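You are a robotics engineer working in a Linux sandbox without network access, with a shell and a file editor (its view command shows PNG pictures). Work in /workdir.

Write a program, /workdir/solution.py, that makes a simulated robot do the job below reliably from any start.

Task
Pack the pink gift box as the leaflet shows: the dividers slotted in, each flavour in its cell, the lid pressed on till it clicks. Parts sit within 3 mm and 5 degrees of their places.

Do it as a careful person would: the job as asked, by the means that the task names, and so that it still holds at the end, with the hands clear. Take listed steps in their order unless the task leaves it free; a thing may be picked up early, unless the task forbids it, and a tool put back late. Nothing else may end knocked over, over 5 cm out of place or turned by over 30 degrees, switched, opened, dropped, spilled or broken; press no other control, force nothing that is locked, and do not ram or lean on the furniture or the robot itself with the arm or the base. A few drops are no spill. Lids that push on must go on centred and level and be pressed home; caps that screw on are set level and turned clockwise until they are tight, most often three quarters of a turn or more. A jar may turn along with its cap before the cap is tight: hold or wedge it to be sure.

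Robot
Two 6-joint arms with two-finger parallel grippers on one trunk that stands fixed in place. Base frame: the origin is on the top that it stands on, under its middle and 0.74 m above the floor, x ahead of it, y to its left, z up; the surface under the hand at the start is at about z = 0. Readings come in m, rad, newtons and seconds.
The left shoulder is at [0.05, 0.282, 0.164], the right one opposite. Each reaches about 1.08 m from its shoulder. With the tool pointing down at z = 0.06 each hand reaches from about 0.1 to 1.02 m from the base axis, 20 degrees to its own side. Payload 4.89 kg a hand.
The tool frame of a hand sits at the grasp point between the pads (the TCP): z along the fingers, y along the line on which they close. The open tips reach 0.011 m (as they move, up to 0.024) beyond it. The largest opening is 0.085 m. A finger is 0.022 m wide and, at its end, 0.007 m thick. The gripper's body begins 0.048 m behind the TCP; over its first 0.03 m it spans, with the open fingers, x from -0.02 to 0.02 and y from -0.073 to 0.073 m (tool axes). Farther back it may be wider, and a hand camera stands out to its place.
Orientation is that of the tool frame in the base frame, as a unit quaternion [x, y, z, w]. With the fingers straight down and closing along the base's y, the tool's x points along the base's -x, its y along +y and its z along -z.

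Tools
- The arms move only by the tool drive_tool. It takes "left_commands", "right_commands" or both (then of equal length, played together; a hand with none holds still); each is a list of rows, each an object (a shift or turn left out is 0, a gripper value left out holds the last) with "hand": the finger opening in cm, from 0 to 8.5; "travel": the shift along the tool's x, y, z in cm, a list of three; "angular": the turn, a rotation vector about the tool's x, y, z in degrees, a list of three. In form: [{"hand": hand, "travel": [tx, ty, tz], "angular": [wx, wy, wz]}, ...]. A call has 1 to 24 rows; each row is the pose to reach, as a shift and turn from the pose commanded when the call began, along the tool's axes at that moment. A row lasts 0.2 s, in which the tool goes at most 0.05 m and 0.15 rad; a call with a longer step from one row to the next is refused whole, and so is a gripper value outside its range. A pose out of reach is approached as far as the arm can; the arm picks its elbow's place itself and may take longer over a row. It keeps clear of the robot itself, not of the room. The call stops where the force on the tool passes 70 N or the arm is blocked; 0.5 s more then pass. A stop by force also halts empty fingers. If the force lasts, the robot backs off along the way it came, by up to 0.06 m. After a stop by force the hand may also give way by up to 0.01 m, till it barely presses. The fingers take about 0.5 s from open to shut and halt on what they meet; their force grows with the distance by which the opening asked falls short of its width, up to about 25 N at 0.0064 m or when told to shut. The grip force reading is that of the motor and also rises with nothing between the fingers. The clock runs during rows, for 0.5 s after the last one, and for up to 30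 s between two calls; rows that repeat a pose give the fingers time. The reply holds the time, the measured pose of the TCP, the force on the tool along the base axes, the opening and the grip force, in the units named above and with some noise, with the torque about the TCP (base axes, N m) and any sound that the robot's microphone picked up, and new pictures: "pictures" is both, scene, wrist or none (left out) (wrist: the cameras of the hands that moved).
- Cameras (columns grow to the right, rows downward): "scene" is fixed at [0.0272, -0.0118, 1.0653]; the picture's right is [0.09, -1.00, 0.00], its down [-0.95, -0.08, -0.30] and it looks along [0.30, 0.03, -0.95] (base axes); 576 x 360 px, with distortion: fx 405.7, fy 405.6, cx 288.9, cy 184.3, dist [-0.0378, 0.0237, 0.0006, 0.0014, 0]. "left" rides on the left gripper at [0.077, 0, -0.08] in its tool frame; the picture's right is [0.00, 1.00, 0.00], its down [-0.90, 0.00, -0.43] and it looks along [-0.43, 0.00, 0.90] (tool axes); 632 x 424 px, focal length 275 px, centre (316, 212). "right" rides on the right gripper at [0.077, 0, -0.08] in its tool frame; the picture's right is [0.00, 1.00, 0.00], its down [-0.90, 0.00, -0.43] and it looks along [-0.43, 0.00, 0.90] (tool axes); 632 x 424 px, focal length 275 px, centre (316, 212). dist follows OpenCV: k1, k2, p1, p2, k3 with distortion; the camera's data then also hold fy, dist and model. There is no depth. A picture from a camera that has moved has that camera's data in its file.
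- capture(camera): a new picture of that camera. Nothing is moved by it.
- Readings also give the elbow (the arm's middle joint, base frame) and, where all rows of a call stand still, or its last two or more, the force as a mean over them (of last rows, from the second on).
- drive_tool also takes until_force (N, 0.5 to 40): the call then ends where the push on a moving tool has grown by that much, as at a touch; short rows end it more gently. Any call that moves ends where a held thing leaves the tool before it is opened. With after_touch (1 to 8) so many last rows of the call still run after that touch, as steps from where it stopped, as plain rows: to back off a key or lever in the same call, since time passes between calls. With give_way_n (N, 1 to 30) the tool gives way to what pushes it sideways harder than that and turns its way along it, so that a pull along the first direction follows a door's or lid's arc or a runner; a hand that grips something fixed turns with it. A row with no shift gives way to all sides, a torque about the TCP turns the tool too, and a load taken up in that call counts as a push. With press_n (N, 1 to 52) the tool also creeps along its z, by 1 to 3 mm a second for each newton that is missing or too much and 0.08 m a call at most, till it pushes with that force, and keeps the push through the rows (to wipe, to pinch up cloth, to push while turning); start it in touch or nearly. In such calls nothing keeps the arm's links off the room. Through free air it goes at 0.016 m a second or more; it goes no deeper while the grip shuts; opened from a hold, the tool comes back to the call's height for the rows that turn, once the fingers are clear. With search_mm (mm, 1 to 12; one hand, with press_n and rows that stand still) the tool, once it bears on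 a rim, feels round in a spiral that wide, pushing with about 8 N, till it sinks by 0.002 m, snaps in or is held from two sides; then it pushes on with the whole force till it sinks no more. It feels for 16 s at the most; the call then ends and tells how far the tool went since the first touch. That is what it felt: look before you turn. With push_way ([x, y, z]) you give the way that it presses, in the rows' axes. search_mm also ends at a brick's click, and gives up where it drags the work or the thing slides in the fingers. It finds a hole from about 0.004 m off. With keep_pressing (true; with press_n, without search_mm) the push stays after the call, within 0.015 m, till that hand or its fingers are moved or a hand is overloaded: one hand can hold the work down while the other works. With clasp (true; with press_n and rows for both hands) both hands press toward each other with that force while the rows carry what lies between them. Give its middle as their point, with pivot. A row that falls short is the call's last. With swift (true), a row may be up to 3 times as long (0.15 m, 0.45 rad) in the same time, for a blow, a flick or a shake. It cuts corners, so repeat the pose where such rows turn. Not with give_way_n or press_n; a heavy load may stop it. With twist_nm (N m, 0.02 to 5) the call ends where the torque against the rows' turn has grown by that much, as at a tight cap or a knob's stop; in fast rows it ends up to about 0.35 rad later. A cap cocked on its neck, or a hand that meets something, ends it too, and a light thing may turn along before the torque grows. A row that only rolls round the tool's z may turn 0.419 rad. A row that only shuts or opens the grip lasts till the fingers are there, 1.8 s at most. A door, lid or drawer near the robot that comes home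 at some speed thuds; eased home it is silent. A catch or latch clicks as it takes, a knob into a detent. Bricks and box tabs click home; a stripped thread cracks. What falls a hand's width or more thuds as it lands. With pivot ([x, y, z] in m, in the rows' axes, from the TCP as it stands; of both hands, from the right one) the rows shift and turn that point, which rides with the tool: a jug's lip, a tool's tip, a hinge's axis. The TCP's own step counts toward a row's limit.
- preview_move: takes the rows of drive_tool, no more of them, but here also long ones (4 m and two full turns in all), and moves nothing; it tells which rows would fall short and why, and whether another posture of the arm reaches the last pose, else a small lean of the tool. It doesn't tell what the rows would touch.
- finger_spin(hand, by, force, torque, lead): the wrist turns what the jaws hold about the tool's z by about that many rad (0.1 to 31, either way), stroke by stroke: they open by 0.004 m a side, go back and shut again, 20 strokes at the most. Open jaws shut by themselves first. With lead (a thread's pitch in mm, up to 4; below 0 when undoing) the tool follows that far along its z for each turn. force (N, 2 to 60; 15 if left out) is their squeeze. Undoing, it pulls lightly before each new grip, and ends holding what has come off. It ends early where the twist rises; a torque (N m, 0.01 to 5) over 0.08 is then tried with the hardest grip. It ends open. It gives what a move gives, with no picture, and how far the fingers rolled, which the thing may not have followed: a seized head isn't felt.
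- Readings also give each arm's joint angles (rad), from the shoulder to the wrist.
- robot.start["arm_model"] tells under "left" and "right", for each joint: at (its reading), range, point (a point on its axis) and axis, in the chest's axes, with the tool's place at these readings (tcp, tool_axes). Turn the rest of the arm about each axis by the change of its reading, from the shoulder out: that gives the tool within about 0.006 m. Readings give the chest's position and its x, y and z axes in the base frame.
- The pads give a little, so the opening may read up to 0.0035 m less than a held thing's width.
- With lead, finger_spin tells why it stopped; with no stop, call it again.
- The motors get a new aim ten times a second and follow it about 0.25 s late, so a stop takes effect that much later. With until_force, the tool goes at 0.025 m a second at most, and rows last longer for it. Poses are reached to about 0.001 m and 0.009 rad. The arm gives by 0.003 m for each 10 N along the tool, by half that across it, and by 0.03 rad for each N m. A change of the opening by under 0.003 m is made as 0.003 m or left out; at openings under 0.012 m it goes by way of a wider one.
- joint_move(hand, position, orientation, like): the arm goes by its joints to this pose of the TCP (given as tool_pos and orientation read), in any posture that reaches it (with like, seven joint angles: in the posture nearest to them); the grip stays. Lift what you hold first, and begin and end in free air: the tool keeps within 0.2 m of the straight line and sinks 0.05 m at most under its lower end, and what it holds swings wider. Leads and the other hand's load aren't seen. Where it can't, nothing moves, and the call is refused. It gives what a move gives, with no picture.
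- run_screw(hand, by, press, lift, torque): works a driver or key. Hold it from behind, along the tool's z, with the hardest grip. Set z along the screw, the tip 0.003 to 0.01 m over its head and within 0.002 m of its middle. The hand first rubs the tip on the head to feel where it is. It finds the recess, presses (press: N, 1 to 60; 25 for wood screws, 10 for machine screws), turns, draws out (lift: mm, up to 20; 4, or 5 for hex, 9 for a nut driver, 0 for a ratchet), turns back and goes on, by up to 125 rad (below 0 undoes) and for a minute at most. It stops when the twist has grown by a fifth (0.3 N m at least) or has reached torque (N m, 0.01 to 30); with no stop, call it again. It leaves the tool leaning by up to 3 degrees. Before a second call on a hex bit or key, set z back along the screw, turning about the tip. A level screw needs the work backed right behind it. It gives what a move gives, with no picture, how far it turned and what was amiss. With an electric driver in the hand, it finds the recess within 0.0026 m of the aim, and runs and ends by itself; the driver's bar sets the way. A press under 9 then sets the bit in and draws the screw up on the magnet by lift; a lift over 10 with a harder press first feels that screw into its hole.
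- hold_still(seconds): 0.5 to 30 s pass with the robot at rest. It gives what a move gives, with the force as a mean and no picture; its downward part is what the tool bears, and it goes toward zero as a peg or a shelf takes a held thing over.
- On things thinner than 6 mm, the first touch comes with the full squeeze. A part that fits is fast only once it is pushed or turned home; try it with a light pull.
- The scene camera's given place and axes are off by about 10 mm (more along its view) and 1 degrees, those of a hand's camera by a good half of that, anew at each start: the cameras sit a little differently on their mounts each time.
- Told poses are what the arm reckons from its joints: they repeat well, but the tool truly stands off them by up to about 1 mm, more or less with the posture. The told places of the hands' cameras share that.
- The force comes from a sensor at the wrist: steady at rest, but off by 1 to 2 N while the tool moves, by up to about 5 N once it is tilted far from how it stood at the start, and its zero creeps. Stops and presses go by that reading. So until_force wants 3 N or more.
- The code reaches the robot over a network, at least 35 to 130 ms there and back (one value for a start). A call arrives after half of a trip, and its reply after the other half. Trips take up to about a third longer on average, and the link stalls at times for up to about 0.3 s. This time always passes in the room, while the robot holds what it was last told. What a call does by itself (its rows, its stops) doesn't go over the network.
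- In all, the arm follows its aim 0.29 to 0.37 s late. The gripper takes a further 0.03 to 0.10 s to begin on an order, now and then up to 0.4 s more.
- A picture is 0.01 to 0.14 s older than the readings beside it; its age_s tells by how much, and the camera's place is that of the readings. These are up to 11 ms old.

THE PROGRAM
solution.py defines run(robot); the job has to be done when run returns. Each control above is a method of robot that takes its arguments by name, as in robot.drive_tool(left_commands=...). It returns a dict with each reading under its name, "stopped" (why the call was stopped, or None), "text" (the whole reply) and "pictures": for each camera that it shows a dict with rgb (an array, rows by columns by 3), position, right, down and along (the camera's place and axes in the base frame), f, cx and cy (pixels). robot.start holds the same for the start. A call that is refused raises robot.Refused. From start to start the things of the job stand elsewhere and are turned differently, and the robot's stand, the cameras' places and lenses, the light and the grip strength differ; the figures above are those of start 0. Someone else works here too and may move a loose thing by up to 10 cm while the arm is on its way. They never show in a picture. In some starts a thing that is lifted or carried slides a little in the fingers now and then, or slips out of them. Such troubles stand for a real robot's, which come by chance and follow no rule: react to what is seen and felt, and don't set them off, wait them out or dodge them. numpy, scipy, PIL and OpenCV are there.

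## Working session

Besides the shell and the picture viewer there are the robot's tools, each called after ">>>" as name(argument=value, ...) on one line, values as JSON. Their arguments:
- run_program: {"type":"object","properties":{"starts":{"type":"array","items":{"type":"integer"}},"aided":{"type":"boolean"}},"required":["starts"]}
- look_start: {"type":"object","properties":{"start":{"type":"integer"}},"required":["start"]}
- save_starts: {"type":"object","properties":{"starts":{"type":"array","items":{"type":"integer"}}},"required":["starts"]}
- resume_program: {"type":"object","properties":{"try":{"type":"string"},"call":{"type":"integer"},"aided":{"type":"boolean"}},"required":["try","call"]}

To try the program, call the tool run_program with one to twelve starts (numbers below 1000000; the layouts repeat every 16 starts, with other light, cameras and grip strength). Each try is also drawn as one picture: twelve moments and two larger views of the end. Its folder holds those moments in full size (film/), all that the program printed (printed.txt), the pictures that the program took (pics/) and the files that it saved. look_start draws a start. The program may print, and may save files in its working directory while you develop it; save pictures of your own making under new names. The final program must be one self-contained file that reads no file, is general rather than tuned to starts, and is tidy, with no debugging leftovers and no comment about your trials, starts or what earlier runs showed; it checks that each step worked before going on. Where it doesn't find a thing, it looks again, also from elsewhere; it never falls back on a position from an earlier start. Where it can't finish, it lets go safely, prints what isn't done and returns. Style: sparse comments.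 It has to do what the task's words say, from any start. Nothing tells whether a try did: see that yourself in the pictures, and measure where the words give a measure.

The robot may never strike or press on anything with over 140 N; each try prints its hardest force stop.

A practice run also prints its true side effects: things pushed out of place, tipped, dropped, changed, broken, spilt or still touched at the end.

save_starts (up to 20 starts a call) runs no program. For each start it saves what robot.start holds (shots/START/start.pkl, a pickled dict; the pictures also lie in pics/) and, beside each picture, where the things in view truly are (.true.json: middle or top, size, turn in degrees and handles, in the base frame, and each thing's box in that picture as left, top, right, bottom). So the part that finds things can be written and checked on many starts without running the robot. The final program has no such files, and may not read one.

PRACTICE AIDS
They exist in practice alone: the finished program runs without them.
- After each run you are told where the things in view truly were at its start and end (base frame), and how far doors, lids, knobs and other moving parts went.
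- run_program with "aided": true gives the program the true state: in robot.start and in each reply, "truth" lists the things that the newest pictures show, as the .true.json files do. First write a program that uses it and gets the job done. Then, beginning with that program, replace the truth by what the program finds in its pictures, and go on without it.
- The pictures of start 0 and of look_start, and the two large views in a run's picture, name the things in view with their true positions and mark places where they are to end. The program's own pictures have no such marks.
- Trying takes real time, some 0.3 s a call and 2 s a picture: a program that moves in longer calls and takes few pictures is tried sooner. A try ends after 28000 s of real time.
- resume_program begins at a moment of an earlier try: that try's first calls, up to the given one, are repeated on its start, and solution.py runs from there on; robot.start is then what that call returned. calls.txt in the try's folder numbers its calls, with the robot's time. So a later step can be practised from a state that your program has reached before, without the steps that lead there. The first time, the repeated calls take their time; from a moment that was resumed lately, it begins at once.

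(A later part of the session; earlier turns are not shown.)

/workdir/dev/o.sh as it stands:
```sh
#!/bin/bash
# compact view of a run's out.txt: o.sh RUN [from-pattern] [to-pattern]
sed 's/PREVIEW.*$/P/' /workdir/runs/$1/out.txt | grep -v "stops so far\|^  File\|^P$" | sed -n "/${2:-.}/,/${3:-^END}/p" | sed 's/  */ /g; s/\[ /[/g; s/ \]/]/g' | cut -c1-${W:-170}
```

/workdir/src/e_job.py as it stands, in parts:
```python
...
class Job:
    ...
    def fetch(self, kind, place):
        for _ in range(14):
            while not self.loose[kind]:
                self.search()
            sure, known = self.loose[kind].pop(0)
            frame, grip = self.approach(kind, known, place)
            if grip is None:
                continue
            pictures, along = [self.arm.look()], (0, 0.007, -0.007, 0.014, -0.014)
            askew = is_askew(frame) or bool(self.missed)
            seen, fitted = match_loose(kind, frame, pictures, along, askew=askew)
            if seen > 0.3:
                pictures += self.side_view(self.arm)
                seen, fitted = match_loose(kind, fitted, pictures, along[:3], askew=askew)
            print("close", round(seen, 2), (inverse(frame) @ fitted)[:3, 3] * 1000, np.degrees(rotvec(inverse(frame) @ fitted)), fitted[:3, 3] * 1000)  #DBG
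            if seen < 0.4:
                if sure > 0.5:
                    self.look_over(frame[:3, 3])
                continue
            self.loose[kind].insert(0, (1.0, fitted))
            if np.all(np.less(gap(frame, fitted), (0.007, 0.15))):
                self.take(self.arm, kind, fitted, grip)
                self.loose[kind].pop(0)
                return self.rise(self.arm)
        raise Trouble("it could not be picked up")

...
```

```bash
cd /workdir && W=190 dev/o.sh 020_start12 '\[287.' | head -32; python dev/res.py 020_start15 020_start1 | sed -E 's/ ?close0\.[0-9]+//g; s/( [LR]f?e)+/ E/g; s/it could not be picked up/nopick/g' | cut -c1-2600 | grep -v "start12"
```

```text
[287/1253] [288/1256] close 0.68 [-1.86 -0.57 -0.44] [0.13 0.07 -1.34] [316.1 -98.24 11.52]
gripped 0.0601 11.1 [-1.37 0.35 1.6]
[289/1262] held 0.59 [2.22 -4.93 0.48] [0.14 -0.14 -0.76]
[290/1270] [291/1273] handover [0.28 -0.14 0.17] 0.0 0.43 [0.09 1.97 -2.75] [0.34 0.03 -0.22]
gripped 0.0204 12.2 [-2.46 -0.47 -3.38]
[292/1285] held 0.73 [4.75 1.38 -7.16] [-0. -0.05 -0.08]
box 0.99 [-0.07 1.72] -0.35
[293/1291] held 0.74 [0.24 0.05 -2.43] [-0. -0. -0.]
box 0.97 [-0.08 -0.87] 0.15
[294/1293] held 0.77 [-0.08 -0.03 1.38] [-0. 0.01 0.04]
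box 0.98 [0.06 0.44] -0.07
 in 26.0 [0.36 -0.16 27.87] [-0.04 0.04 0.04] [-1. -0.4 0.2] False
 in 22.9 [1.65 0.37 26.97] [-0.04 0.04 0.04] [-0.8 -0.4 -0.1] False
 in 22.9 [-1.14 0.03 26.47] [0.13 0.04 0.04] [-0.6 -1. 0.7] False
 in 22.9 [0.25 0.46 25.57] [0.13 0.04 0.04] [-1.2 0.1 -0.6] False
 in 20.6 [1.05 1.02 25.38] [-0.36 -0.13 0.04] [-0.9 -0.1 0.1] False
 in 20.6 [-0.84 0.22 24.88] [0.05 -0.04 0.04] [-1.2 -0.6 0.9] False
[295/1312] [296/1315] box 0.89 [-0.33 2.01] -0.37
seated pandan 0.58 [4.33 0.62 16.77] [-0.02 2.82 0.66]
pandan: it does not sit in its place
Stopped, as the pandan part could not be packed. Not packed: pandan, vanilla, vanilla, chocolate, chocolate, lid.
END cpu 184 real 2089
020_start1 |teal E <16/92 teal: DROPPED> <19/109 no plan teal [ 0.18 -0.32 0. ]> Lf <21/132 missed [0.09 0.45 0.01] [0.34 0.25 0.28]> <21/132 teal: the fingers did not get it> Lf <23/153 missed [-0.15 0.62 0.48] [0.37 0.82 0. ]> <23/153 teal: the fingers did not get it> Lf <25/168 missed [0.05 0.26 0.13] [-0.11 0.83 0.28]> <25/168 teal: the fingers did not get it> Lf <27/183 missed [-0.01 -0.22 0.35] [ 0.31 0.53 -0.32]> <27/183 teal: the fingers did not get it> <27/183 STOP None ['row 9 (row 9: the arm would meet the other arm; short by 0> <27/183 teal: the hand was stopped on its way> Lf E taps2 P46 |whit R <43/297 white: DROPPED> R taps1 |whit R <54/361 white: DROPPED> R R <61/400 missed [0.38 0.06 1.94] [-0.15 -1.69 -4.62]> <61/400 white: the fingers did not get it> R Lf Lf Lf <69/441 missed [-0.45 0.06 0.43] [ 0.01 -0.5 0.2 ]> <69/441 white: the fingers did not get it> Lf <71/454 missed [ 0.03 0.2 -0.01] [-0.03 -0.18 -0.32]> <71/454 white: the fingers did not get it> Lf <73/467 missed [ 0.49 0.55 -0.06] [ 0.07 -0.27 0.16]> <73/467 white: the fingers did not get it> Lf Lf Lf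 Lf Lf Lf held0.59 held0.62 held0.63 <88/532 white: something is in the way> Lf E <94/588 missed [-0.33 -0.33 1.02] [-0.14 0.16 -3.36]> <94/588 white: the fingers did not get it> E P6 |pand R <110/676 pandan: DROPPED> R |pand E R R R <131/780 pandan: DROPPED> R P6 |vani R <142/842 vanilla: DROPPED> E held0.51 <154/903 missed [-0.68 0.62 0.11] [ 0.2 4.05 -2.72]> <154/903 vanilla: the fingers did not get it> E <182/1024 vanilla: nopick> E <210/1124 vanilla: nopick> E <238/1226 vanilla: nopick> E R E <268/1336 vanilla: nopick> E held0.53 <281/1387 missed [-0.22 0.39 0.41] [-0.58 3.44 -2.87]> <281/1387 vanilla: the fingers did not get it> E <309/1504 vanilla: nopick> E <337/1602 vanilla: nopick> E <365/1704 vanilla: nopick> E <393/1802 vanilla: nopick> E <421/1902 vanilla: nopick> <421/1902 Stopped, as the vanilla part could not be packed. Not packed: vanilla,> <421/1902 END cpu 240 real 2590>
020_start15 |teal R <17/65 teal: DROPPED> R |whit R <28/127 white: DROPPED> E |whit Lf <42/211 white: DROPPED> Lf taps1 |pand Lf <53/274 pandan: DROPPED> Lf |pand E <97/464 pandan: nopick> E <133/600 pandan: DROPPED> E held0.26 held0.4 <153/694 pandan: the other hand does not see it where it should be> E held0.55 <158/734 missed [-0.59 -0.38 0.3 ] [-0.43 2.7 -2.45]> <158/734 pandan: the fingers did not get it> E <186/862 pandan: nopick> E held0.54 <191/884 missed [-0.43 -0.08 0.26] [ 0.06 1.93 -1.53]> <191/884 pandan: the fingers did not get it> E <219/1011 pandan: nopick> E held0.51 <244/1113 missed [-0.2 0.09 -0.36] [-0.18 2.59 -2.28]> <244/1113 pandan: the fingers did not get it> E <272/1240 pandan: nopick> E held0.54 held0.19 held0.33 <286/1307 pandan: it does not sit in the fingers as it should> R E held0.55 <299/1380 missed [ 0.36 0.01 -0.13] [-0.02 2.25 -2.46]> <299/1380 pandan: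 the fingers did not get it> E held0.32 held0.52 <312/1451 missed [-0.65 -0.09 0.29] [-0.38 2.97 -3.45]> <312/1451 pandan: the fingers did not get it> <312/1451 Stopped, as the pandan part could not be packed. Not packed: pandan, v> <312/1451 END cpu 204 real 2471> P1
020_start15 |teal R <17/65 teal: DROPPED> R |whit R <28/127 white: DROPPED> E |whit Lf <42/211 white: DROPPED> Lf taps1 |pand Lf <53/274 pandan: DROPPED> Lf |pand E <97/464 pandan: nopick> E <133/600 pandan: DROPPED> E held0.26 held0.4 <153/694 pandan: the other hand does not see it where it should be> E held0.55 <158/734 missed [-0.59 -0.38 0.3 ] [-0.43 2.7 -2.45]> <158/734 pandan: the fingers did not get it> E <186/862 pandan: nopick> E held0.54 <191/884 missed [-0.43 -0.08 0.26] [ 0.06 1.93 -1.53]> <191/884 pandan: the fingers did not get it> E <219/1011 pandan: nopick> E held0.51 <244/1113 missed [-0.2 0.09 -0.36] [-0.18 2.59 -2.28]> <244/1113 pandan: the fingers did not get it> E <272/1240 pandan: nopick> E held0.54 held0.19 held0.33 <286/1307 pandan: it does not sit in the fingers as it should> R E held0.55 <299/1380 missed [ 0.36 0.01 -0.13] [-0.02 2.25 -2.46]> <299/1380 pandan: the fingers did not get it> E held0.32 held0.52 <312/1451 missed [-0.65 -0.09 0.29] [-0.38 2.97 -3.45]> <312/1451 pandan: the fingers did not get it> <312/1451 Stopped, as the pandan part could not be packed. Not packed: pandan, v> <312/1451 END cpu 204 real 2471> P1
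```

```bash
cd /workdir && W=200 dev/o.sh 020_start1 '\[16.' '\[31.' | grep -v "noted \(lid\|pand\|vani\|choc\|white\)"; echo; W=200 dev/o.sh 020_start1 '\[55.' '\[96.' | grep -v "noted \(lid\|pand\|vani\|choc\)"
```

```text
[16/92] close 0.8 [1.58 0.74 -1.15] [-0.07 0.06 1.07] [148.34 -299.65 5.63]
gripped 0.04 28.0 [0.22 0.26 0.11]
teal: DROPPED
[17/103] [18/106] [19/109] noted teal [(0.83, [0.181, -0.316, 0.005], 'lying'), (0.45, [0.181, -0.312, 0.002], ''), (0.36, [0.179, -0.303, 0.042], '')]
no plan teal [0.18 -0.32 0.]
plan teal left 2.65 0.0 0.0313 [180.82 -312.42 1.88]
[20/123] P
[21/132] close 0.49 [0.63 0.35 0.07] [0.04 0.05 0.29] [180.19 -312.75 1.92]
gripped 0.0 22.9 [0.31 0.14 -0.18]
missed [0.09 0.45 0.01] [0.34 0.25 0.28]
teal: the fingers did not get it
plan teal left 2.65 0.0 0.0173 [180.19 -312.75 1.92]
[22/144] P
[23/153] close 0.51 [-0.08 0.06 1.94] [-0.46 2.03 0.17] [180.19 -312.82 3.86]
gripped 0.0 22.4 [0.32 0.14 0.08]
missed [-0.15 0.62 0.48] [0.37 0.82 0.]
teal: the fingers did not get it
plan teal left 2.65 0.02 0.0313 [180.19 -312.82 3.86]
[24/165] [25/168] close 0.58 [-0.93 -0.13 2.87] [0.04 -1.78 -0.28] [180.92 -312.72 6.79]
gripped 0.0 22.5 [0.44 0.13 -0.07]
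missed [0.05 0.26 0.13] [-0.11 0.83 0.28]
teal: the fingers did not get it
plan teal left 2.65 0.02 0.0173 [180.92 -312.72 6.79]
[26/180] [27/183] close 0.57 [-0.16 0.24 1.57] [-0.3 -0.81 0.19] [181.01 -312.98 8.37]
gripped 0.0 22.6 [0.25 -0.05 0.04]
missed [-0.01 -0.22 0.35] [0.31 0.53 -0.32]
teal: the fingers did not get it
STOP None ['row 9 (row 9: the arm would meet the other arm; short by 0.004 m and 0.0 rad)']
teal: the hand was stopped on its way
plan teal left 2.65 0.0 0.0313 [179.45 -303.38 41.74]
[28/200] [29/203] close 0.31 [-2.28 1.32 0.36] [-2.15 -5.33 0.23] [177.18 -302. 41.67]
[30/218] [31/221] [32/224] noted teal [(0.74, [0.177, -0.321, 0.005], 'lying'), (0.5, [0.202, -0.296, 0.035], 'lying')]
plan white right 0.9 0.0 0.0318 [161.37 113.07 0.31]
[42/294] [43/297] close 0.94 [1.02 1.54 -0.1] [1.3 -0.3 0.03] [161.87 111.29 0.19]
gripped 0.0099 28.0 [0.28 0.86 0.35]
white: DROPPED
plan white right 0.9 0.0 0.0318 [152.21 130.4 0.79]
[47/320] [48/323] close 0.89 [0.26 1.03 -0.11] [1.26 -0.29 0.05] [152.58 129.4 0.68]
gripped 0.0099 27.6 [0.26 0.05 0.98]
[49/332] held 0.98 [0.29 -0.18 -0.02] [0. 0.06 0.16]
box 0.99 [-0.1 0.05] -0.02
[50/334] held 1.0 [-0.01 -0.05 -0.14] [0. 0.05 -0.02]
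box 0.99 [0.15 -0.02] 0.0
 in 32.0 [0.38 -0.41 36.55] [-0.24 -0.4 -0.11] [-0.3 0.3 -0.1] False
 in -4.4 [1.81 0.26 1.17] [0.18 0.05 0.15] [0. 0.5 1.6] False
[51/350] [52/353] box 1.0 [-0.59 0.82] -0.1
seated white 1.0 [-0.95 -0.23 0.11] [-0.09 0.15 0.09]
== white
plan white right 0.9 0.0 0.0318 [251.85 -196.38 6.39]
[53/358] [54/361] close 0.89 [-0.14 0.83 1.33] [1.14 -0.46 0.11] [251.03 -196.58 7.72]
gripped 0.0099 27.7 [0.53 0.73 0.48]
white: DROPPED
plan white right 0.9 0.0 0.0318 [221.07 -213.16 0.5]
[58/384] [59/387] close 0.72 [2.73 0.92 6.74] [1.63 -5. -0.11] [219.87 -210.49 7.22]
plan white right 0.9 0.0 0.0318 [219.87 -210.49 7.22]
[60/391] P
[61/400] close 0.71 [1.28 0.69 6.37] [1.43 -4. -0.12] [219.28 -209.78 13.69]
gripped 0.0168 28.3 [0.03 0.79 10.47]
missed [0.38 0.06 1.94] [-0.15 -1.69 -4.62]
white: the fingers did not get it
plan white right 0.9 0.0 0.0318 [219.28 -209.78 13.69]
[62/412] [63/415] close 0.68 [4.28 15.63 -4.68] [24.54 -8.3 1.42] [234.89 -211.81 7.62]
plan white left 2.65 0.0 0.0318 [234.89 -211.81 7.62]
[64/424] [65/427] close 0.56 [-4.82 3.7 42.83] [2.24 2.95 0.28] [222.21 -208.3 48.83]
plan white left 2.65 0.0 0.0318 [222.21 -208.3 48.83]
[66/431] [67/434] close 0.57 [-0.31 -0.02 8.81] [-0.19 5.79 0.12] [218.66 -208.8 56.88]
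plan white left 2.65 0.0 0.0318 [218.66 -208.8 56.88]
[68/438] [69/441] close 0.6 [2.76 0.29 6.11] [0.17 -6.41 -0.18] [217.03 -212.64 62.13]
gripped 0.0 22.4 [0.05 0.17 0.9]
missed [-0.45 0.06 0.43] [0.01 -0.5 0.2]
white: the fingers did not get it
plan white left 2.65 0.0 0.0178 [217.03 -212.64 62.13]
[70/451] [71/454] close 0.56 [-2.3 -0.32 -6.48] [0.17 0.5 -0.08] [219.06 -209.86 56.17]
gripped 0.0 22.9 [0.35 0.46 0.2]
missed [0.03 0.2 -0.01] [-0.03 -0.18 -0.32]
white: the fingers did not get it
plan white left 2.65 0.02 0.0318 [219.06 -209.86 56.17]
[72/464] [73/467] close 0.59 [-1.37 -0.19 0.71] [0.03 -8.21 0.04] [218.45 -208.59 56.81]
gripped 0.0 22.1 [0.21 0.4 0.38]
missed [0.49 0.55 -0.06] [0.07 -0.27 0.16]
white: the fingers did not get it
plan white left 2.65 0.0 0.0318 [218.45 -208.59 56.81]
[74/477] [75/480] close 0.8 [-1.35 3.29 -22.64] [0.92 -5.48 0.19] [224.85 -211.4 34.98]
plan white left 2.65 0.0 0.0318 [224.85 -211.4 34.98]
[76/484] [77/487] close 0.69 [-4.99 0.86 -5.02] [1.22 1.08 0.21] [226.49 -216.23 30.]
plan white left 2.65 0.0 0.0318 [226.49 -216.23 30.]
[78/491] [79/494] close 0.6 [-4.45 6.72 24.75] [9.32 0.68 -0.34] [211.48 -221.77 50.54]
plan white left 2.65 0.0 0.0318 [211.48 -221.77 50.54]
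[80/498] [81/501] close 0.67 [1.56 -1.64 -13.47] [-0.46 0.59 0.23] [215.89 -220.16 37.71]
plan white left 2.65 0.0 0.0318 [215.89 -220.16 37.71]
[82/505] [83/508] close 0.71 [4.76 -0.24 -14.27] [-0.22 -1.95 -0.04] [218.95 -215.62 23.71]
plan white left 2.65 0.0 0.0318 [218.95 -215.62 23.71]
[84/512] [85/515] close 0.66 [0.47 -0.01 -4.32] [0.05 -0.6 0.07] [219.91 -215.07 19.5]
gripped 0.0112 28.1 [0.53 0.2 2.18]
[86/524] held 0.59 [0.11 1.02 0.69] [0. 0. 0.05]
box 0.99 [0.47 1.55] 0.06
[87/526] held 0.62 [6.07 0.19 -1.43] [-0. -0.01 0.15]
box 0.99 [-0.16 -0.11] -0.01
[88/532] held 0.63 [-0.5 0.15 -0.99] [-0. -0.01 0.15]
box 1.0 [-0.07 0.1] -0.05
white: something is in the way
plan white left 2.65 0.0 0.0318 [200. 100. 0.]
[89/568] close 0.21 [-2.92 2.52 6.44] [-0.27 -4.96 -4.27] [197.48 97.08 6.44]
plan white left 2.65 0.1 0.062 [222.48 96.17 5.12]
[93/585] [94/588] close 0.83 [-0.22 0.38 0.04] [0.38 -0.07 -0.19] [222.45 96.38 5.5]
missed [-0.33 -0.33 1.02] [-0.14 0.16 -3.36]
white: the fingers did not get it
plan white left 2.65 0.1 0.062 [222.45 96.38 5.5]
[95/597] [96/600] close 0.31 [1.66 5.69 -2.72] [-2.18 -4.85 3.03] [225.13 94.65 11.19]
plan white left 2.65 0.1 0.062 [184.03 136.9 4.96]
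[100/616] [101/619] close 0.89 [0.21 0.47 -0.24] [1.55 -0.04 -0.45] [184.28 136.69 5.42]
gripped 0.04 27.6 [0.42 -0.01 0.25]
[102/625] held 0.83 [0.98 -2.37 -0.64] [0.03 0.24 0.48]
[103/633] [104/636] handover [0.28 -0.14 0.17] 0.0 0.94 [-2.68 0.56 1.35] [-0.15 -0.21 -0.3]
gripped 0.0099 27.8 [-0.82 -0.39 0.37]
[105/649] held 1.0 [-0.29 -0.48 0.24] [0. 0.05 -0.03]
box 1.0 [-0.51 -1.51] -0.03
[106/651] held 1.0 [-0.09 -0.05 0.31] [-0. 0.05 -0.04]
box 0.99 [0.12 -0.01] 0.06
 in -4.0 [-0.17 -0.06 1.38] [0.01 0.21 -0.31] [-0.3 0.7 0.9] False
[107/665] [108/668] box 1.0 [-0.08 0.05] 0.01
seated white 1.0 [-0.51 -0.15 0.57] [-0.08 -0.23 -0.3]
== pandan
plan pandan right 0.9 0.0 0.0429 [348.1 292.6 6.8]
[109/673] [110/676] close 0.76 [-1.55 0.23 1.18] [0.06 -0.02 0.04] [347.68 291.1 7.99]
gripped 0.0209 16.3 [-0.23 0.43 0.62]
pandan: DROPPED
plan pandan right 0.9 0.0 0.0429 [335.45 194.72 7.41]
[114/698] [115/701] close 0.74 [0.13 -0.23 0.2] [-0.01 0.17 -0.14] [335.69 194.82 7.62]
gripped 0.0209 15.7 [0.55 0.22 0.48]
[116/710] held 0.84 [0.98 -0.57 -1.18] [0. 0.01 0.11]
box 1.0 [0.1 -0.1] 0.07
[117/712] held 0.83 [0.14 0.02 -0.23] [0. 0.02 -0.01]
box 0.98 [-0.36 0.39] -0.01
 in -4.0 [-0.4 0.13 -2.14] [0.22 0.14 -0.05] [-0.2 0.4 0.2] False
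[118/726] [119/729] box 1.0 [0.42 -0.19] -0.09
seated pandan 0.92 [2.32 -0.08 0.01] [0.02 -2.34 -0.33]
== pandan
plan pandan right 0.9 0.11 0.083 [249.85 195.43 22.55]
[120/734] P
[121/743] close 0.66 [-3.65 6.84 5.07] [7.8 1.32 14.92] [255.41 192.2 29.22]
plan pandan right 0.9 0.11 0.083 [313.5 185.5 13.71]
[159/940] [160/943] close 0.71 [-3.21 7.07 0.26] [-0.12 0.16 14.43] [223.91 -68.78 18.52]
plan vanilla right 0.9 0.11 0.083 [265.9 -67.38 10.47]
[161/948] [162/951] close 0.71 [-3.47 5.83 2.63] [16.39 -0.57 14.27] [267.64 -64.4 16.88]
plan vanilla right 0.9 0.11 0.083 [267.64 -64.4 16.88]
[163/956] [164/959] close 0.79 [3.83 -0.23 0.08] [6.09 -1.83 -14.64] [265. -67.12 17.51]
plan vanilla right 0.9 0.11 0.083 [265. -67.12 17.51]
[165/963] [166/966] close 0.73 [1.39 1.13 0.81] [-7.44 -0.15 -14.93] [263.35 -67.5 18.52]
plan vanilla right 0.9 0.11 0.083 [221.3 -67.79 10.62]
[167/970] [168/973] close 0.66 [-0.15 0.69 1.17] [17.2 -0.92 -0.55] [222.06 -67.23 11.61]
plan vanilla right 0.9 0.11 0.083 [222.06 -67.23 11.61]
[169/977] [170/980] close 0.77 [-1.64 6.48 0.44] [-4.05 -0.78 14.6] [223.68 -68.09 18.05]
plan vanilla right 0.9 0.11 0.083 [223.68 -68.09 18.05]
[171/984] [172/987] close 0.78 [1.13 -7.23 -0.5] [2.49 0.72 -13.79] [221.46 -66.01 11.38]
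plan vanilla right 0.9 0.11 0.083 [221.46 -66.01 11.38]
[173/991] [174/994] close 0.73 [-3.2 7.09 -0.07] [-0.33 -0.25 14.47] [223.77 -68.54 18.37]
plan vanilla right 0.9 0.11 0.083 [223.77 -68.54 18.37]
[175/998] [176/1001] close 0.76 [1.55 -7.49 -0.2] [0.54 0.07 -14.03] [221.18 -66.06 11.61]
plan vanilla right 0.9 0.11 0.083 [221.18 -66.06 11.61]
[177/1005] [178/1008] close 0.7 [-4.09 7.08 -0.29] [0.56 0.49 14.37] [224.03 -69.39 18.52]
plan vanilla right 0.9 0.11 0.083 [265.91 -67.74 9.99]
[179/1013] [180/1016] close 0.7 [-3.18 6.6 3.53] [15.38 -1.83 14.17] [267.03 -64.43 17.34]
plan vanilla right 0.9 0.11 0.083 [267.03 -64.43 17.34]
[181/1021] [182/1024] close 0.84 [3.34 -2.04 -0.34] [5.99 -1.99 -14.89] [264.66 -67.34 16.16]
vanilla: it could not be picked up
plan vanilla right 0.9 0.11 0.083 [264.66 -67.34 16.16]
[183/1028] [184/1031] close 0.72 [1.11 1.83 0.86] [-7.08 1.33 -14.35] [263.13 -67.42 17.89]
plan vanilla right 0.9 0.11 0.083 [220.93 -68.07 10.9]
[185/1035] [186/1038] close 0.75 [-1.95 6.57 4.03] [10.84 -4.1 13.74] [224. -67.96 18.23]
plan vanilla right 0.9 0.11 0.083 [224. -67.96 18.23]
[187/1042] [188/1045] close 0.74 [1.73 -7.22 -0.74] [3.41 0.8 -13.5] [221.24 -65.55 11.74]
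plan vanilla right 0.9 0.11 0.083 [221.24 -65.55 11.74]
[189/1049] [190/1052] close 0.77 [-3.07 7.02 0.] [-3.43 -1.18 14.36] [223.59 -67.97 18.62]
plan vanilla right 0.9 0.11 0.083 [223.59 -67.97 18.62]
[191/1056] [192/1059] close 0.78 [0.79 -7.79 -0.69] [3.37 1.13 -15.08] [221.34 -65.93 11.37]
plan vanilla right 0.9 0.11 0.083 [221.34 -65.93 11.37]
[193/1063] [194/1066] close 0.69 [-3.69 7.13 -0.39] [0.26 0.25 14.52] [223.79 -69.01 18.38]
plan vanilla right 0.9 0.11 0.083 [265.75 -67.52 10.15]
[195/1071] [196/1074] close 0.7 [0.94 0.77 1.46] [12.08 -2.64 1.74] [264.24 -67.38 11.29]
plan vanilla right 0.9 0.11 0.083 [264.24 -67.38 11.29]
[197/1079] [198/1082] close 0.81 [1.99 9.78 0.65] [8.12 2.48 -14.61] [263.05 -68.6 21.15]
plan vanilla right 0.9 0.11 0.083 [263.05 -68.6 21.15]
[199/1086] [200/1089] close 0.78 [-1.62 -10.61 0.74] [-4.24 0.37 11.58] [265.83 -65.78 11.14]
plan vanilla right 0.9 0.11 0.083 [265.83 -65.78 11.14]
[201/1093] [202/1096] close 0.78 [3.1 7.01 0.63] [-1.48 0.43 -14.3] [263.11 -67.69 18.08]
plan vanilla right 0.9 0.11 0.083 [220.98 -67.92 10.68]
[203/1100] [204/1103] close 0.73 [-1.33 6.28 3.7] [10.79 -3.86 12.95] [223.36 -67.6 17.69]
plan vanilla right 0.9 0.11 0.083 [223.36 -67.6 17.69]
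[205/1107] [206/1110] close 0.78 [0.66 -6.41 -0.85] [4.38 1.24 -12.54] [221.5 -66.21 11.62]
plan vanilla right 0.9 0.11 0.083 [221.5 -66.21 11.62]
[207/1114] [208/1117] close 0.73 [-2.69 7.1 0.32] [-2.85 -0.7 14.56] [223.82 -68.08 18.61]
plan vanilla right 0.9 0.11 0.083 [223.82 -68.08 18.61]
[209/1121] [210/1124] close 0.78 [1.39 -7.91 -0.6] [2.45 0.46 -14.97] [221.11 -65.66 11.41]
vanilla: it could not be picked up
plan vanilla right 0.9 0.11 0.083 [221.11 -65.66 11.41]
[211/1130] [212/1133] close 0.69 [-4.34 7.04 -0.59] [0.81 0.51 14.11] [223.9 -69.33 18.3]
plan vanilla right 0.9 0.11 0.083 [265.83 -67.75 9.94]
[213/1138] [214/1141] close 0.72 [-3.62 6.91 3.12] [15.82 -1.22 14.17] [267.56 -64.37 17.43]
plan vanilla right 0.9 0.11 0.083 [267.56 -64.37 17.43]
[215/1146] [216/1149] close 0.8 [1.95 -7.46 0.69] [-0.72 -1.11 -14.68] [264.49 -66.6 10.68]
plan vanilla right 0.9 0.11 0.083 [264.49 -66.6 10.68]
[217/1153] [218/1156] close 0.76 [1.7 7.19 0.53] [-0.85 1.27 -14.69] [262.95 -67.55 17.87]
plan vanilla right 0.9 0.11 0.083 [262.95 -67.55 17.87]
[219/1160] [220/1163] close 0.73 [-2.38 -3.39 -1.11] [5.45 -2.85 13.25] [265.88 -65.94 15.19]
plan vanilla right 0.9 0.11 0.083 [265.88 -65.94 15.19]
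[221/1167] [222/1170] close 0.72 [3.04 2.92 0.76] [-5.45 2.64 -13.44] [262.96 -67.42 17.96]
plan vanilla right 0.9 0.11 0.083 [220.81 -67.83 10.69]
[223/1174] [224/1177] close 0.69 [-1.97 5.01 2.87] [13.68 -2.54 9.97] [223.33 -68.22 16.23]
plan vanilla right 0.9 0.11 0.083 [223.33 -68.22 16.23]
[225/1181] [226/1184] close 0.77 [1.54 -5.39 -0.06] [0.34 -0.08 -10.06] [221.53 -66.34 11.26]
plan vanilla right 0.9 0.11 0.083 [221.53 -66.34 11.26]
[227/1188] [228/1191] close 0.71 [-3.44 7.21 -0.39] [1.48 0.45 14.11] [223.74 -69.27 18.37]
plan vanilla right 0.9 0.11 0.083 [223.74 -69.27 18.37]
[229/1195] [230/1198] close 0.79 [2.59 -7.77 0.45] [-1.45 -0.69 -13.48] [220.73 -65.79 11.59]
plan vanilla right 0.9 0.11 0.083 [220.73 -65.79 11.59]
[231/1202] [232/1205] close 0.7 [-4.78 7.64 -0.13] [1.89 1.08 14.11] [224.13 -69.56 19.04]
plan vanilla right 0.9 0.11 0.083 [224.13 -69.56 19.04]
[233/1209] [234/1212] close 0.79 [2.83 -8.75 0.64] [-1.75 -0.88 -14.43] [220.76 -65.59 11.43]
plan vanilla right 0.9 0.11 0.083 [220.76 -65.59 11.43]
[235/1216] [236/1219] close 0.71 [-4.83 7.04 -0.32] [1.18 0.69 13.99] [224.06 -69.46 18.29]
plan vanilla right 0.9 0.11 0.083 [224.06 -69.46 18.29]
[237/1223] [238/1226] close 0.75 [2.79 -7.7 0.33] [-1.09 -0.81 -13.56] [220.83 -65.91 11.65]
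vanilla: it could not be picked up
plan vanilla right 0.9 0.11 0.083 [220.83 -65.91 11.65]
[239/1230] [240/1233] close 0.72 [-4.33 7.03 -0.01] [0.74 0.81 14.25] [224.02 -69.24 18.5]
plan vanilla right 0.9 0.11 0.083 [224.02 -69.24 18.5]
[241/1237] [242/1240] close 0.66 [11.65 3.66 0.57] [-2.92 -1.35 17.53] [217.09 -61.83 25.33]
plan vanilla right 0.9 0.11 0.083 [217.09 -61.83 25.33]
[243/1244] [244/1247] close 0.61 [-4.84 9.19 -0.1] [5.32 0.2 11.01] [223.21 -68.67 30.21]
plan vanilla right 0.9 0.0 0.0429 [258.98 -61.4 7.89]
[245/1252] close 0.23 [-1.44 2.56 1.57] [3. 4.17 -6.5] [260.53 -60.76 10.76]
plan vanilla right 0.9 0.11 0.083 [265.39 -66.96 10.87]
[249/1268] [250/1271] close 0.77 [2.26 6.78 1.31] [-1.3 0.48 -14.56] [262.83 -67.65 17.64]
plan vanilla right 0.9 0.11 0.083 [220.66 -67.92 10.45]
[251/1275] [252/1278] close 0.74 [-1.98 6.31 3.88] [10.07 -3.38 13.18] [223.66 -67.79 17.5]
plan vanilla right 0.9 0.11 0.083 [223.66 -67.79 17.5]
[253/1282] [254/1285] close 0.74 [0.78 -6.32 -1.01] [4.43 0.96 -12.33] [221.62 -66.52 11.52]
plan vanilla right 0.9 0.11 0.083 [221.62 -66.52 11.52]
[255/1289] [256/1292] close 0.76 [-2.62 7.07 0.17] [-3.16 -0.75 14.5] [223.8 -68.4 18.49]
plan vanilla right 0.9 0.11 0.083 [223.8 -68.4 18.49]
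[257/1296] [258/1299] close 0.75 [2.19 -7.56 -0.26] [1.96 0.33 -13.82] [220.88 -65.3 11.87]
plan vanilla right 0.9 0.11 0.083 [220.88 -65.3 11.87]
[259/1303] [260/1306] close 0.68 [-4.89 7.03 -0.45] [0.88 1.03 14.15] [224.17 -69.39 18.65]
plan vanilla right 0.9 0.11 0.083 [224.17 -69.39 18.65]
[261/1310] [262/1313] close 0.77 [2.46 -8.29 0.31] [-0.31 -0.75 -15.01] [220.98 -65.84 11.43]
plan vanilla right 0.9 0.11 0.083 [220.98 -65.84 11.43]
[263/1317] [264/1320] close 0.7 [-4.59 7.01 -0.33] [0.8 0.76 14.11] [224.13 -69.51 18.28]
plan vanilla right 0.9 0.11 0.083 [266.05 -67.66 9.93]
[265/1325] [266/1328] close 0.7 [-3.35 6.9 3.21] [16.03 -1.84 13.88] [267.5 -64.42 17.44]
plan vanilla right 0.9 0.11 0.083 [267.5 -64.42 17.44]
[267/1333] [268/1336] close 0.83 [2.56 -5.99 0.61] [1.13 -1.68 -14.56] [264.36 -66.86 12.25]
vanilla: it could not be picked up
plan vanilla right 0.9 0.11 0.083 [264.36 -66.86 12.25]
[269/1340] [270/1343] close 0.75 [1.39 5.68 0.46] [-2.58 1.3 -14.65] [262.91 -67.46 17.9]
plan vanilla right 0.9 0.11 0.083 [262.91 -67.46 17.9]
[271/1347] [272/1350] close 0.78 [-1.82 -7.41 -0.79] [0.8 -0.39 13.74] [265.95 -65.24 11.22]
plan vanilla right 0.9 0.11 0.083 [265.95 -65.24 11.22]
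[273/1354] [274/1357] close 0.78 [3.68 7.02 0.51] [-0.29 0.13 -14.28] [262.93 -67.68 18.14]
plan vanilla right 0.9 0.11 0.083 [220.9 -67.78 10.17]
[275/1361] [276/1364] close 0.67 [-2.64 5.71 2.67] [16.63 -1.11 9.49] [223.55 -68.9 16.37]
plan vanilla right 0.9 0.11 0.083 [223.55 -68.9 16.37]
[277/1368] [278/1371] close 0.76 [2.06 -5.19 0.22] [-2.11 -0.92 -7.74] [221.53 -66.78 11.62]
gripped 0.0601 10.3 [0.51 0.08 -0.04]
[279/1377] held 0.53 [1.31 -3.61 0.45] [0.18 -0.04 -0.34]
held 0.75 [1.66 -10.1 0.93] [0.12 -0.06 25.65]
[280/1384] [281/1387] handover [0.28 -0.14 0.17] 0.0 0.4 [1.08 -4.89 -7.21] [0.31 0.6 0.39]
gripped 0.026 24.2 [-1.77 -3.76 4.82]
missed [-0.22 0.39 0.41] [-0.58 3.44 -2.87]
vanilla: the fingers did not get it
plan vanilla right 0.9 0.11 0.083 [218.43 -61.57 11.]
[282/1408] [283/1411] close 0.77 [2.71 7.29 0.69] [-3.35 -0.81 16.11] [217. -59.17 18.29]
plan vanilla right 0.9 0.11 0.083 [217. -59.17 18.29]
[284/1415] [285/1418] close 0.81 [1.03 -7.51 -0.84] [2.98 0.97 -14.42] [214.55 -57.26 11.32]
plan vanilla right 0.9 0.11 0.083 [214.55 -57.26 11.32]
[286/1422] [287/1425] close 0.74 [-3.39 7.01 -0.29] [0.27 0.18 14.27] [216.86 -60.04 18.23]
plan vanilla right 0.9 0.11 0.083 [216.86 -60.04 18.23]
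[288/1429] [289/1432] close 0.75 [1.69 -7.47 0.43] [-0.77 -0.36 -13.9] [214.56 -57.13 11.51]
plan vanilla right 0.9 0.11 0.083 [214.56 -57.13 11.51]
[290/1436] [291/1439] close 0.71 [-3.85 7.01 -0.36] [0.71 0.6 14.23] [217.13 -60.37 18.37]
plan vanilla right 0.9 0.11 0.083 [217.13 -60.37 18.37]
[292/1443] [293/1446] close 0.78 [2.37 -7.77 0.75] [-0.89 -0.61 -14.09] [214.49 -56.7 11.58]
plan vanilla right 0.9 0.11 0.083 [214.49 -56.7 11.58]
[294/1450] [295/1453] close 0.71 [-4.08 7.06 -0.6] [1.01 0.55 14.31] [217.04 -60.29 18.47]
plan vanilla right 0.9 0.11 0.083 [258.95 -58.98 9.95]
[296/1458] [297/1461] close 0.64 [-0.24 11.58 4.9] [13.64 -3.27 26.08] [258.08 -57.84 22.44]
plan vanilla right 0.9 0.11 0.083 [258.08 -57.84 22.44]
[298/1466] [299/1469] close 0.85 [-0.14 -3.02 -0.17] [6.2 -2.53 -16.15] [257.27 -58.73 19.66]
plan vanilla right 0.9 0.11 0.083 [257.27 -58.73 19.66]
[300/1473] [301/1476] close 0.7 [-2.67 -8.69 1.04] [-5.21 1.17 -10.2] [257.79 -57.65 10.59]
plan vanilla right 0.9 0.11 0.083 [257.79 -57.65 10.59]
[302/1480] [303/1483] close 0.81 [2.33 7.76 0.07] [1.72 -0.07 -14.82] [256.21 -59.4 18.33]
plan vanilla right 0.9 0.11 0.083 [256.21 -59.4 18.33]
[304/1487] [305/1490] close 0.77 [-2.54 -7.93 -0.26] [-1.01 0.27 13.37] [259.61 -56.41 11.34]
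plan vanilla right 0.9 0.11 0.083 [259.61 -56.41 11.34]
[306/1494] [307/1497] close 0.79 [3.97 6.95 0.67] [-0.29 0.11 -14.13] [256.26 -58.98 18.17]
plan vanilla right 0.9 0.11 0.083 [256.26 -58.98 18.17]
[308/1501] [309/1504] close 0.79 [-1.75 -7.94 -0.77] [0.33 -0.19 14.76] [259.42 -56.68 11.01]
vanilla: it could not be picked up
plan vanilla right 0.9 0.11 0.083 [259.42 -56.68 11.01]
[310/1508] [311/1511] close 0.79 [3.65 7.04 0.68] [-0.46 0.31 -14.34] [256.34 -58.95 17.98]
[324/1557] [325/1560] close 0.68 [-3.23 6.77 2.7] [16.74 -1.3 11.75] [217.12 -60.48 17.49]
plan vanilla right 0.9 0.11 0.083 [217.12 -60.48 17.49]
[326/1564] [327/1567] close 0.79 [3.87 -6.86 1.42] [-5.24 -3.13 -10.28] [214.25 -55.88 11.61]
plan vanilla right 0.9 0.11 0.083 [214.25 -55.88 11.61]
[328/1571] [329/1574] close 0.68 [-4.48 6.89 -0.48] [4.36 2.1 13.82] [216.76 -60.02 18.26]
plan vanilla right 0.9 0.11 0.083 [216.76 -60.02 18.26]
[330/1578] [331/1581] close 0.79 [1.69 -7.94 0.41] [-0.47 -0.07 -14.78] [214.33 -57.04 11.1]
plan vanilla right 0.9 0.11 0.083 [214.33 -57.04 11.1]
[332/1585] [333/1588] close 0.73 [-3.11 6.92 0.51] [-3.54 -1.28 14.12] [216.97 -59.02 17.95]
plan vanilla right 0.9 0.11 0.083 [216.97 -59.02 17.95]
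[334/1592] [335/1595] close 0.8 [1.01 -7.03 -0.74] [3.58 1.54 -13.5] [214.79 -57.17 11.41]
plan vanilla right 0.9 0.11 0.083 [214.79 -57.17 11.41]
[336/1599] [337/1602] close 0.68 [-4.2 7.57 -0.68] [1.05 0.47 14.3] [217.43 -60.82 18.83]
vanilla: it could not be picked up
plan vanilla right 0.9 0.11 0.083 [217.43 -60.82 18.83]
[338/1606] [339/1609] close 0.79 [2.86 -8.42 0.91] [-1.48 -0.84 -14.06] [214.35 -56.67 11.53]
plan vanilla right 0.9 0.11 0.083 [214.35 -56.67 11.53]
[340/1613] [341/1616] close 0.7 [-4. 7.02 -0.24] [-0.47 -0.14 14.25] [217.12 -59.92 18.4]
plan vanilla right 0.9 0.11 0.083 [217.12 -59.92 18.4]
[342/1620] [343/1623] close 0.78 [1.43 -7.91 0.18] [0.39 0.13 -14.87] [214.82 -57.13 11.21]
plan vanilla right 0.9 0.11 0.083 [214.82 -57.13 11.21]
[344/1627] [345/1630] close 0.69 [-3.92 7.2 -0.34] [1.13 0.74 14.46] [217.4 -60.35 18.31]
plan vanilla right 0.9 0.11 0.083 [259.34 -58.89 9.96]
[346/1635] [347/1638] close 0.67 [0.67 0.82 1.59] [12.33 -2.58 0.95] [257.93 -58.46 11.18]
plan vanilla right 0.9 0.11 0.083 [257.93 -58.46 11.18]
[348/1643] [349/1646] close 0.78 [2.41 10.46 0.5] [8.21 1.92 -14.17] [256.48 -60.05 21.72]
plan vanilla right 0.9 0.11 0.083 [256.48 -60.05 21.72]
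[350/1650] [351/1653] close 0.79 [-1.75 -11.02 1.04] [-5.61 0.85 11.02] [259.3 -57.02 11.3]
plan vanilla right 0.9 0.11 0.083 [259.3 -57.02 11.3]
[352/1657] [353/1660] close 0.79 [3.26 7.15 0.96] [-0.49 0.25 -14.62] [256.27 -58.91 18.36]
plan vanilla right 0.9 0.11 0.083 [214.23 -58.95 10.49]
[354/1664] [355/1667] close 0.69 [-3.3 7.43 2.86] [16.54 -2.63 13.91] [217.19 -60.85 18.36]
plan vanilla right 0.9 0.11 0.083 [259.16 -59.56 10.19]
[356/1672] [357/1675] close 0.67 [-0.35 0.46 2.25] [14.1 -1.51 0.85] [257.94 -57.87 11.22]
plan vanilla right 0.9 0.11 0.083 [257.94 -57.87 11.22]
[358/1680] [359/1683] close 0.75 [2.33 5.46 0.69] [-0.08 1.74 -14.2] [255.98 -58.98 16.75]
plan vanilla right 0.9 0.11 0.083 [255.98 -58.98 16.75]
[360/1687] [361/1690] close 0.78 [-2. -6.2 -0.5] [0.67 -0.28 11.4] [258.56 -56.88 11.14]
plan vanilla right 0.9 0.11 0.083 [258.56 -56.88 11.14]
[362/1694] [363/1697] close 0.78 [2.76 7.15 0.24] [-0.18 -0.01 -14.62] [256.39 -58.84 18.22]
plan vanilla right 0.9 0.11 0.083 [256.39 -58.84 18.22]
[364/1701] [365/1704] close 0.77 [-1.7 -7.81 -0.52] [0.39 -0.06 14.54] [259.35 -56.44 11.18]
vanilla: it could not be picked up
plan vanilla right 0.9 0.11 0.083 [259.35 -56.44 11.18]
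[366/1708] [367/1711] close 0.79 [3.78 6.97 0.61] [-0.54 0.24 -14.17] [256.17 -58.85 18.06]
plan vanilla right 0.9 0.11 0.083 [256.17 -58.85 18.06]
[368/1715] [369/1718] close 0.77 [-1.89 -7.66 -0.72] [0.65 -0.07 14.18] [259.33 -56.51 11.17]
plan vanilla right 0.9 0.11 0.083 [259.33 -56.51 11.17]
[370/1722] [371/1725] close 0.78 [3.58 6.91 0.5] [-0.8 0.21 -14.06] [256.36 -58.85 18.]
plan vanilla right 0.9 0.11 0.083 [256.36 -58.85 18.]
[372/1729] [373/1732] close 0.78 [-1.92 -7.41 -0.77] [0.64 -0.38 13.7] [259.5 -56.57 11.36]
plan vanilla right 0.9 0.11 0.083 [259.5 -56.57 11.36]
[374/1736] [375/1739] close 0.78 [3.79 7.01 0.39] [-0.57 0.06 -14.25] [256.44 -59.18 18.25]
plan vanilla right 0.9 0.11 0.083 [256.44 -59.18 18.25]
[376/1743] [377/1746] close 0.78 [-1.87 -7.92 -0.3] [0.65 0.08 14.66] [259.36 -56.47 11.15]
plan vanilla right 0.9 0.11 0.083 [259.36 -56.47 11.15]
[378/1750] [379/1753] close 0.79 [3.56 7.03 0.44] [-0.73 0.13 -14.32] [256.45 -58.84 18.1]
plan vanilla right 0.9 0.11 0.083 [256.45 -58.84 18.1]
[380/1757] [381/1760] close 0.8 [-1.49 -7.55 -0.84] [0.62 -0.47 14.17] [259.4 -56.86 11.22]
plan vanilla right 0.9 0.11 0.083 [259.4 -56.86 11.22]
[382/1764] [383/1767] close 0.78 [3.41 6.96 0.74] [-0.78 0.56 -14.18] [256.38 -58.93 18.1]
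plan vanilla right 0.9 0.11 0.083 [214.29 -58.88 10.44]
[384/1771] [385/1774] close 0.77 [-2.02 6.81 3.86] [11.82 -3.8 14.12] [217.14 -59.01 18.]
plan vanilla right 0.9 0.11 0.083 [217.14 -59.01 18.]
[386/1778] [387/1781] close 0.75 [1.19 -7.03 -0.72] [3.11 0.65 -13.42] [214.81 -57.05 11.51]
plan vanilla right 0.9 0.11 0.083 [214.81 -57.05 11.51]
[388/1785] [389/1788] close 0.74 [-2.71 6.98 0.1] [-2.73 -0.58 14.29] [216.93 -59.12 18.39]
plan vanilla right 0.9 0.11 0.083 [216.93 -59.12 18.39]
[390/1792] [391/1795] close 0.77 [0.86 -7.46 -0.47] [2.72 0.68 -14.38] [214.82 -57.07 11.47]
plan vanilla right 0.9 0.11 0.083 [214.82 -57.07 11.47]
[392/1799] [393/1802] close 0.76 [-2.84 7.12 0.13] [-2.68 -0.51 14.58] [217.05 -59.2 18.48]
vanilla: it could not be picked up
plan vanilla right 0.9 0.11 0.083 [217.05 -59.2 18.48]
[394/1806] [395/1809] close 0.76 [1.8 -7.55 -0.54] [2.35 0.27 -14.05] [214.23 -56.54 11.75]
plan vanilla right 0.9 0.11 0.083 [214.23 -56.54 11.75]
[396/1813] [397/1816] close 0.7 [-4.6 7.49 -0.47] [1.56 1.28 13.99] [217.29 -60.45 19.02]
plan vanilla right 0.9 0.11 0.083 [217.29 -60.45 19.02]
[398/1820] [399/1823] close 0.79 [2.28 -8.5 0.62] [-1.72 -1.33 -14.46] [214.35 -56.87 11.51]
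plan vanilla right 0.9 0.11 0.083 [214.35 -56.87 11.51]
[400/1827] [401/1830] close 0.73 [-3.99 6.94 -0.41] [1.12 0.83 14.01] [216.95 -60.25 18.29]
plan vanilla right 0.9 0.11 0.083 [258.89 -58.94 9.91]
[402/1835] [403/1838] close 0.66 [0.62 12.19 4.94] [11.17 -4.21 27.27] [257.47 -58.42 22.99]
plan vanilla right 0.9 0.11 0.083 [257.47 -58.42 22.99]
[404/1843] [405/1846] close 0.86 [-2.05 -3.75 -0.43] [6.79 -1. -16.07] [257.6 -58.44 18.7]
plan vanilla right 0.9 0.11 0.083 [257.6 -58.44 18.7]
[406/1850] [407/1853] close 0.84 [-2.28 -5.18 0.37] [-1.77 -0.3 -15.45] [258.33 -57.49 13.16]
plan vanilla right 0.9 0.11 0.083 [258.33 -57.49 13.16]
[408/1857] [409/1860] close 0.79 [1.57 6.26 0.17] [-1.21 0.53 -14.45] [256.76 -58.73 19.3]
plan vanilla right 0.9 0.11 0.083 [256.76 -58.73 19.3]
[410/1864] [411/1867] close 0.75 [-0.94 -8.83 -0.64] [0.38 -0.26 16.91] [259.73 -56.49 11.21]
plan vanilla right 0.9 0.11 0.083 [259.73 -56.49 11.21]
[412/1871] [413/1874] close 0.79 [4.08 6.96 0.79] [-0.35 -0.02 -14.12] [256.2 -58.99 18.06]
plan vanilla right 0.9 0.11 0.083 [256.2 -58.99 18.06]
[414/1878] [415/1881] close 0.77 [-2.12 -7.64 -0.58] [0.55 0.03 14.2] [259.44 -56.43 11.27]
plan vanilla right 0.9 0.11 0.083 [259.44 -56.43 11.27]
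[416/1885] [417/1888] close 0.78 [3.77 6.85 0.54] [-0.98 0.34 -14.12] [256.3 -58.85 18.03]
plan vanilla right 0.9 0.11 0.083 [256.3 -58.85 18.03]
[418/1892] [419/1895] close 0.8 [-1.92 -7.6 -0.65] [0.8 -0.34 14.05] [259.39 -56.44 11.2]
plan vanilla right 0.9 0.11 0.083 [259.39 -56.44 11.2]
[420/1899] [421/1902] close 0.79 [3.91 6.97 0.3] [-0.5 0.25 -14.16] [256.32 -59.16 18.07]
vanilla: it could not be picked up
Stopped, as the vanilla part could not be packed. Not packed: vanilla, vanilla, chocolate, chocolate, lid.
END cpu 240 real 2590

[55/373] [56/376] [57/379] noted white [(0.72, [0.221, -0.213, 0.0], ''), (0.5, [0.346, -0.204, 0.004], ''), (0.5, [-0.021, 0.335, 0.055], ''), (0.49, [0.361, 0.019, 0.015], 'lying'), (0.47, [0.354, -
plan white right 0.9 0.0 0.0318 [221.07 -213.16 0.5]
[58/384] [59/387] close 0.72 [2.73 0.92 6.74] [1.63 -5. -0.11] [219.87 -210.49 7.22]
plan white right 0.9 0.0 0.0318 [219.87 -210.49 7.22]
[60/391] P
[61/400] close 0.71 [1.28 0.69 6.37] [1.43 -4. -0.12] [219.28 -209.78 13.69]
gripped 0.0168 28.3 [0.03 0.79 10.47]
missed [0.38 0.06 1.94] [-0.15 -1.69 -4.62]
white: the fingers did not get it
plan white right 0.9 0.0 0.0318 [219.28 -209.78 13.69]
[62/412] [63/415] close 0.68 [4.28 15.63 -4.68] [24.54 -8.3 1.42] [234.89 -211.81 7.62]
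plan white left 2.65 0.0 0.0318 [234.89 -211.81 7.62]
[64/424] [65/427] close 0.56 [-4.82 3.7 42.83] [2.24 2.95 0.28] [222.21 -208.3 48.83]
plan white left 2.65 0.0 0.0318 [222.21 -208.3 48.83]
[66/431] [67/434] close 0.57 [-0.31 -0.02 8.81] [-0.19 5.79 0.12] [218.66 -208.8 56.88]
plan white left 2.65 0.0 0.0318 [218.66 -208.8 56.88]
[68/438] [69/441] close 0.6 [2.76 0.29 6.11] [0.17 -6.41 -0.18] [217.03 -212.64 62.13]
gripped 0.0 22.4 [0.05 0.17 0.9]
missed [-0.45 0.06 0.43] [0.01 -0.5 0.2]
white: the fingers did not get it
plan white left 2.65 0.0 0.0178 [217.03 -212.64 62.13]
[70/451] [71/454] close 0.56 [-2.3 -0.32 -6.48] [0.17 0.5 -0.08] [219.06 -209.86 56.17]
gripped 0.0 22.9 [0.35 0.46 0.2]
missed [0.03 0.2 -0.01] [-0.03 -0.18 -0.32]
white: the fingers did not get it
plan white left 2.65 0.02 0.0318 [219.06 -209.86 56.17]
[72/464] [73/467] close 0.59 [-1.37 -0.19 0.71] [0.03 -8.21 0.04] [218.45 -208.59 56.81]
gripped 0.0 22.1 [0.21 0.4 0.38]
missed [0.49 0.55 -0.06] [0.07 -0.27 0.16]
white: the fingers did not get it
plan white left 2.65 0.0 0.0318 [218.45 -208.59 56.81]
[74/477] [75/480] close 0.8 [-1.35 3.29 -22.64] [0.92 -5.48 0.19] [224.85 -211.4 34.98]
plan white left 2.65 0.0 0.0318 [224.85 -211.4 34.98]
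[76/484] [77/487] close 0.69 [-4.99 0.86 -5.02] [1.22 1.08 0.21] [226.49 -216.23 30.]
plan white left 2.65 0.0 0.0318 [226.49 -216.23 30.]
[78/491] [79/494] close 0.6 [-4.45 6.72 24.75] [9.32 0.68 -0.34] [211.48 -221.77 50.54]
plan white left 2.65 0.0 0.0318 [211.48 -221.77 50.54]
[80/498] [81/501] close 0.67 [1.56 -1.64 -13.47] [-0.46 0.59 0.23] [215.89 -220.16 37.71]
plan white left 2.65 0.0 0.0318 [215.89 -220.16 37.71]
[82/505] [83/508] close 0.71 [4.76 -0.24 -14.27] [-0.22 -1.95 -0.04] [218.95 -215.62 23.71]
plan white left 2.65 0.0 0.0318 [218.95 -215.62 23.71]
[84/512] [85/515] close 0.66 [0.47 -0.01 -4.32] [0.05 -0.6 0.07] [219.91 -215.07 19.5]
gripped 0.0112 28.1 [0.53 0.2 2.18]
[86/524] held 0.59 [0.11 1.02 0.69] [0. 0. 0.05]
box 0.99 [0.47 1.55] 0.06
[87/526] held 0.62 [6.07 0.19 -1.43] [-0. -0.01 0.15]
box 0.99 [-0.16 -0.11] -0.01
[88/532] held 0.63 [-0.5 0.15 -0.99] [-0. -0.01 0.15]
box 1.0 [-0.07 0.1] -0.05
white: something is in the way
plan white left 2.65 0.0 0.0318 [200. 100. 0.]
[89/568] close 0.21 [-2.92 2.52 6.44] [-0.27 -4.96 -4.27] [197.48 97.08 6.44]
[90/573] [91/576] [92/579] noted white [(0.98, [0.222, 0.096, 0.005], 'lying'), (0.5, [0.346, -0.204, 0.004], ''), (0.5, [-0.021, 0.335, 0.055], ''), (0.47, [0.354, -0.2, 0.006], 'lying'), (0.46, [-0.
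plan white left 2.65 0.1 0.062 [222.48 96.17 5.12]
[93/585] [94/588] close 0.83 [-0.22 0.38 0.04] [0.38 -0.07 -0.19] [222.45 96.38 5.5]
missed [-0.33 -0.33 1.02] [-0.14 0.16 -3.36]
white: the fingers did not get it
plan white left 2.65 0.1 0.062 [222.45 96.38 5.5]
[95/597] [96/600] close 0.31 [1.66 5.69 -2.72] [-2.18 -4.85 3.03] [225.13 94.65 11.19]
```

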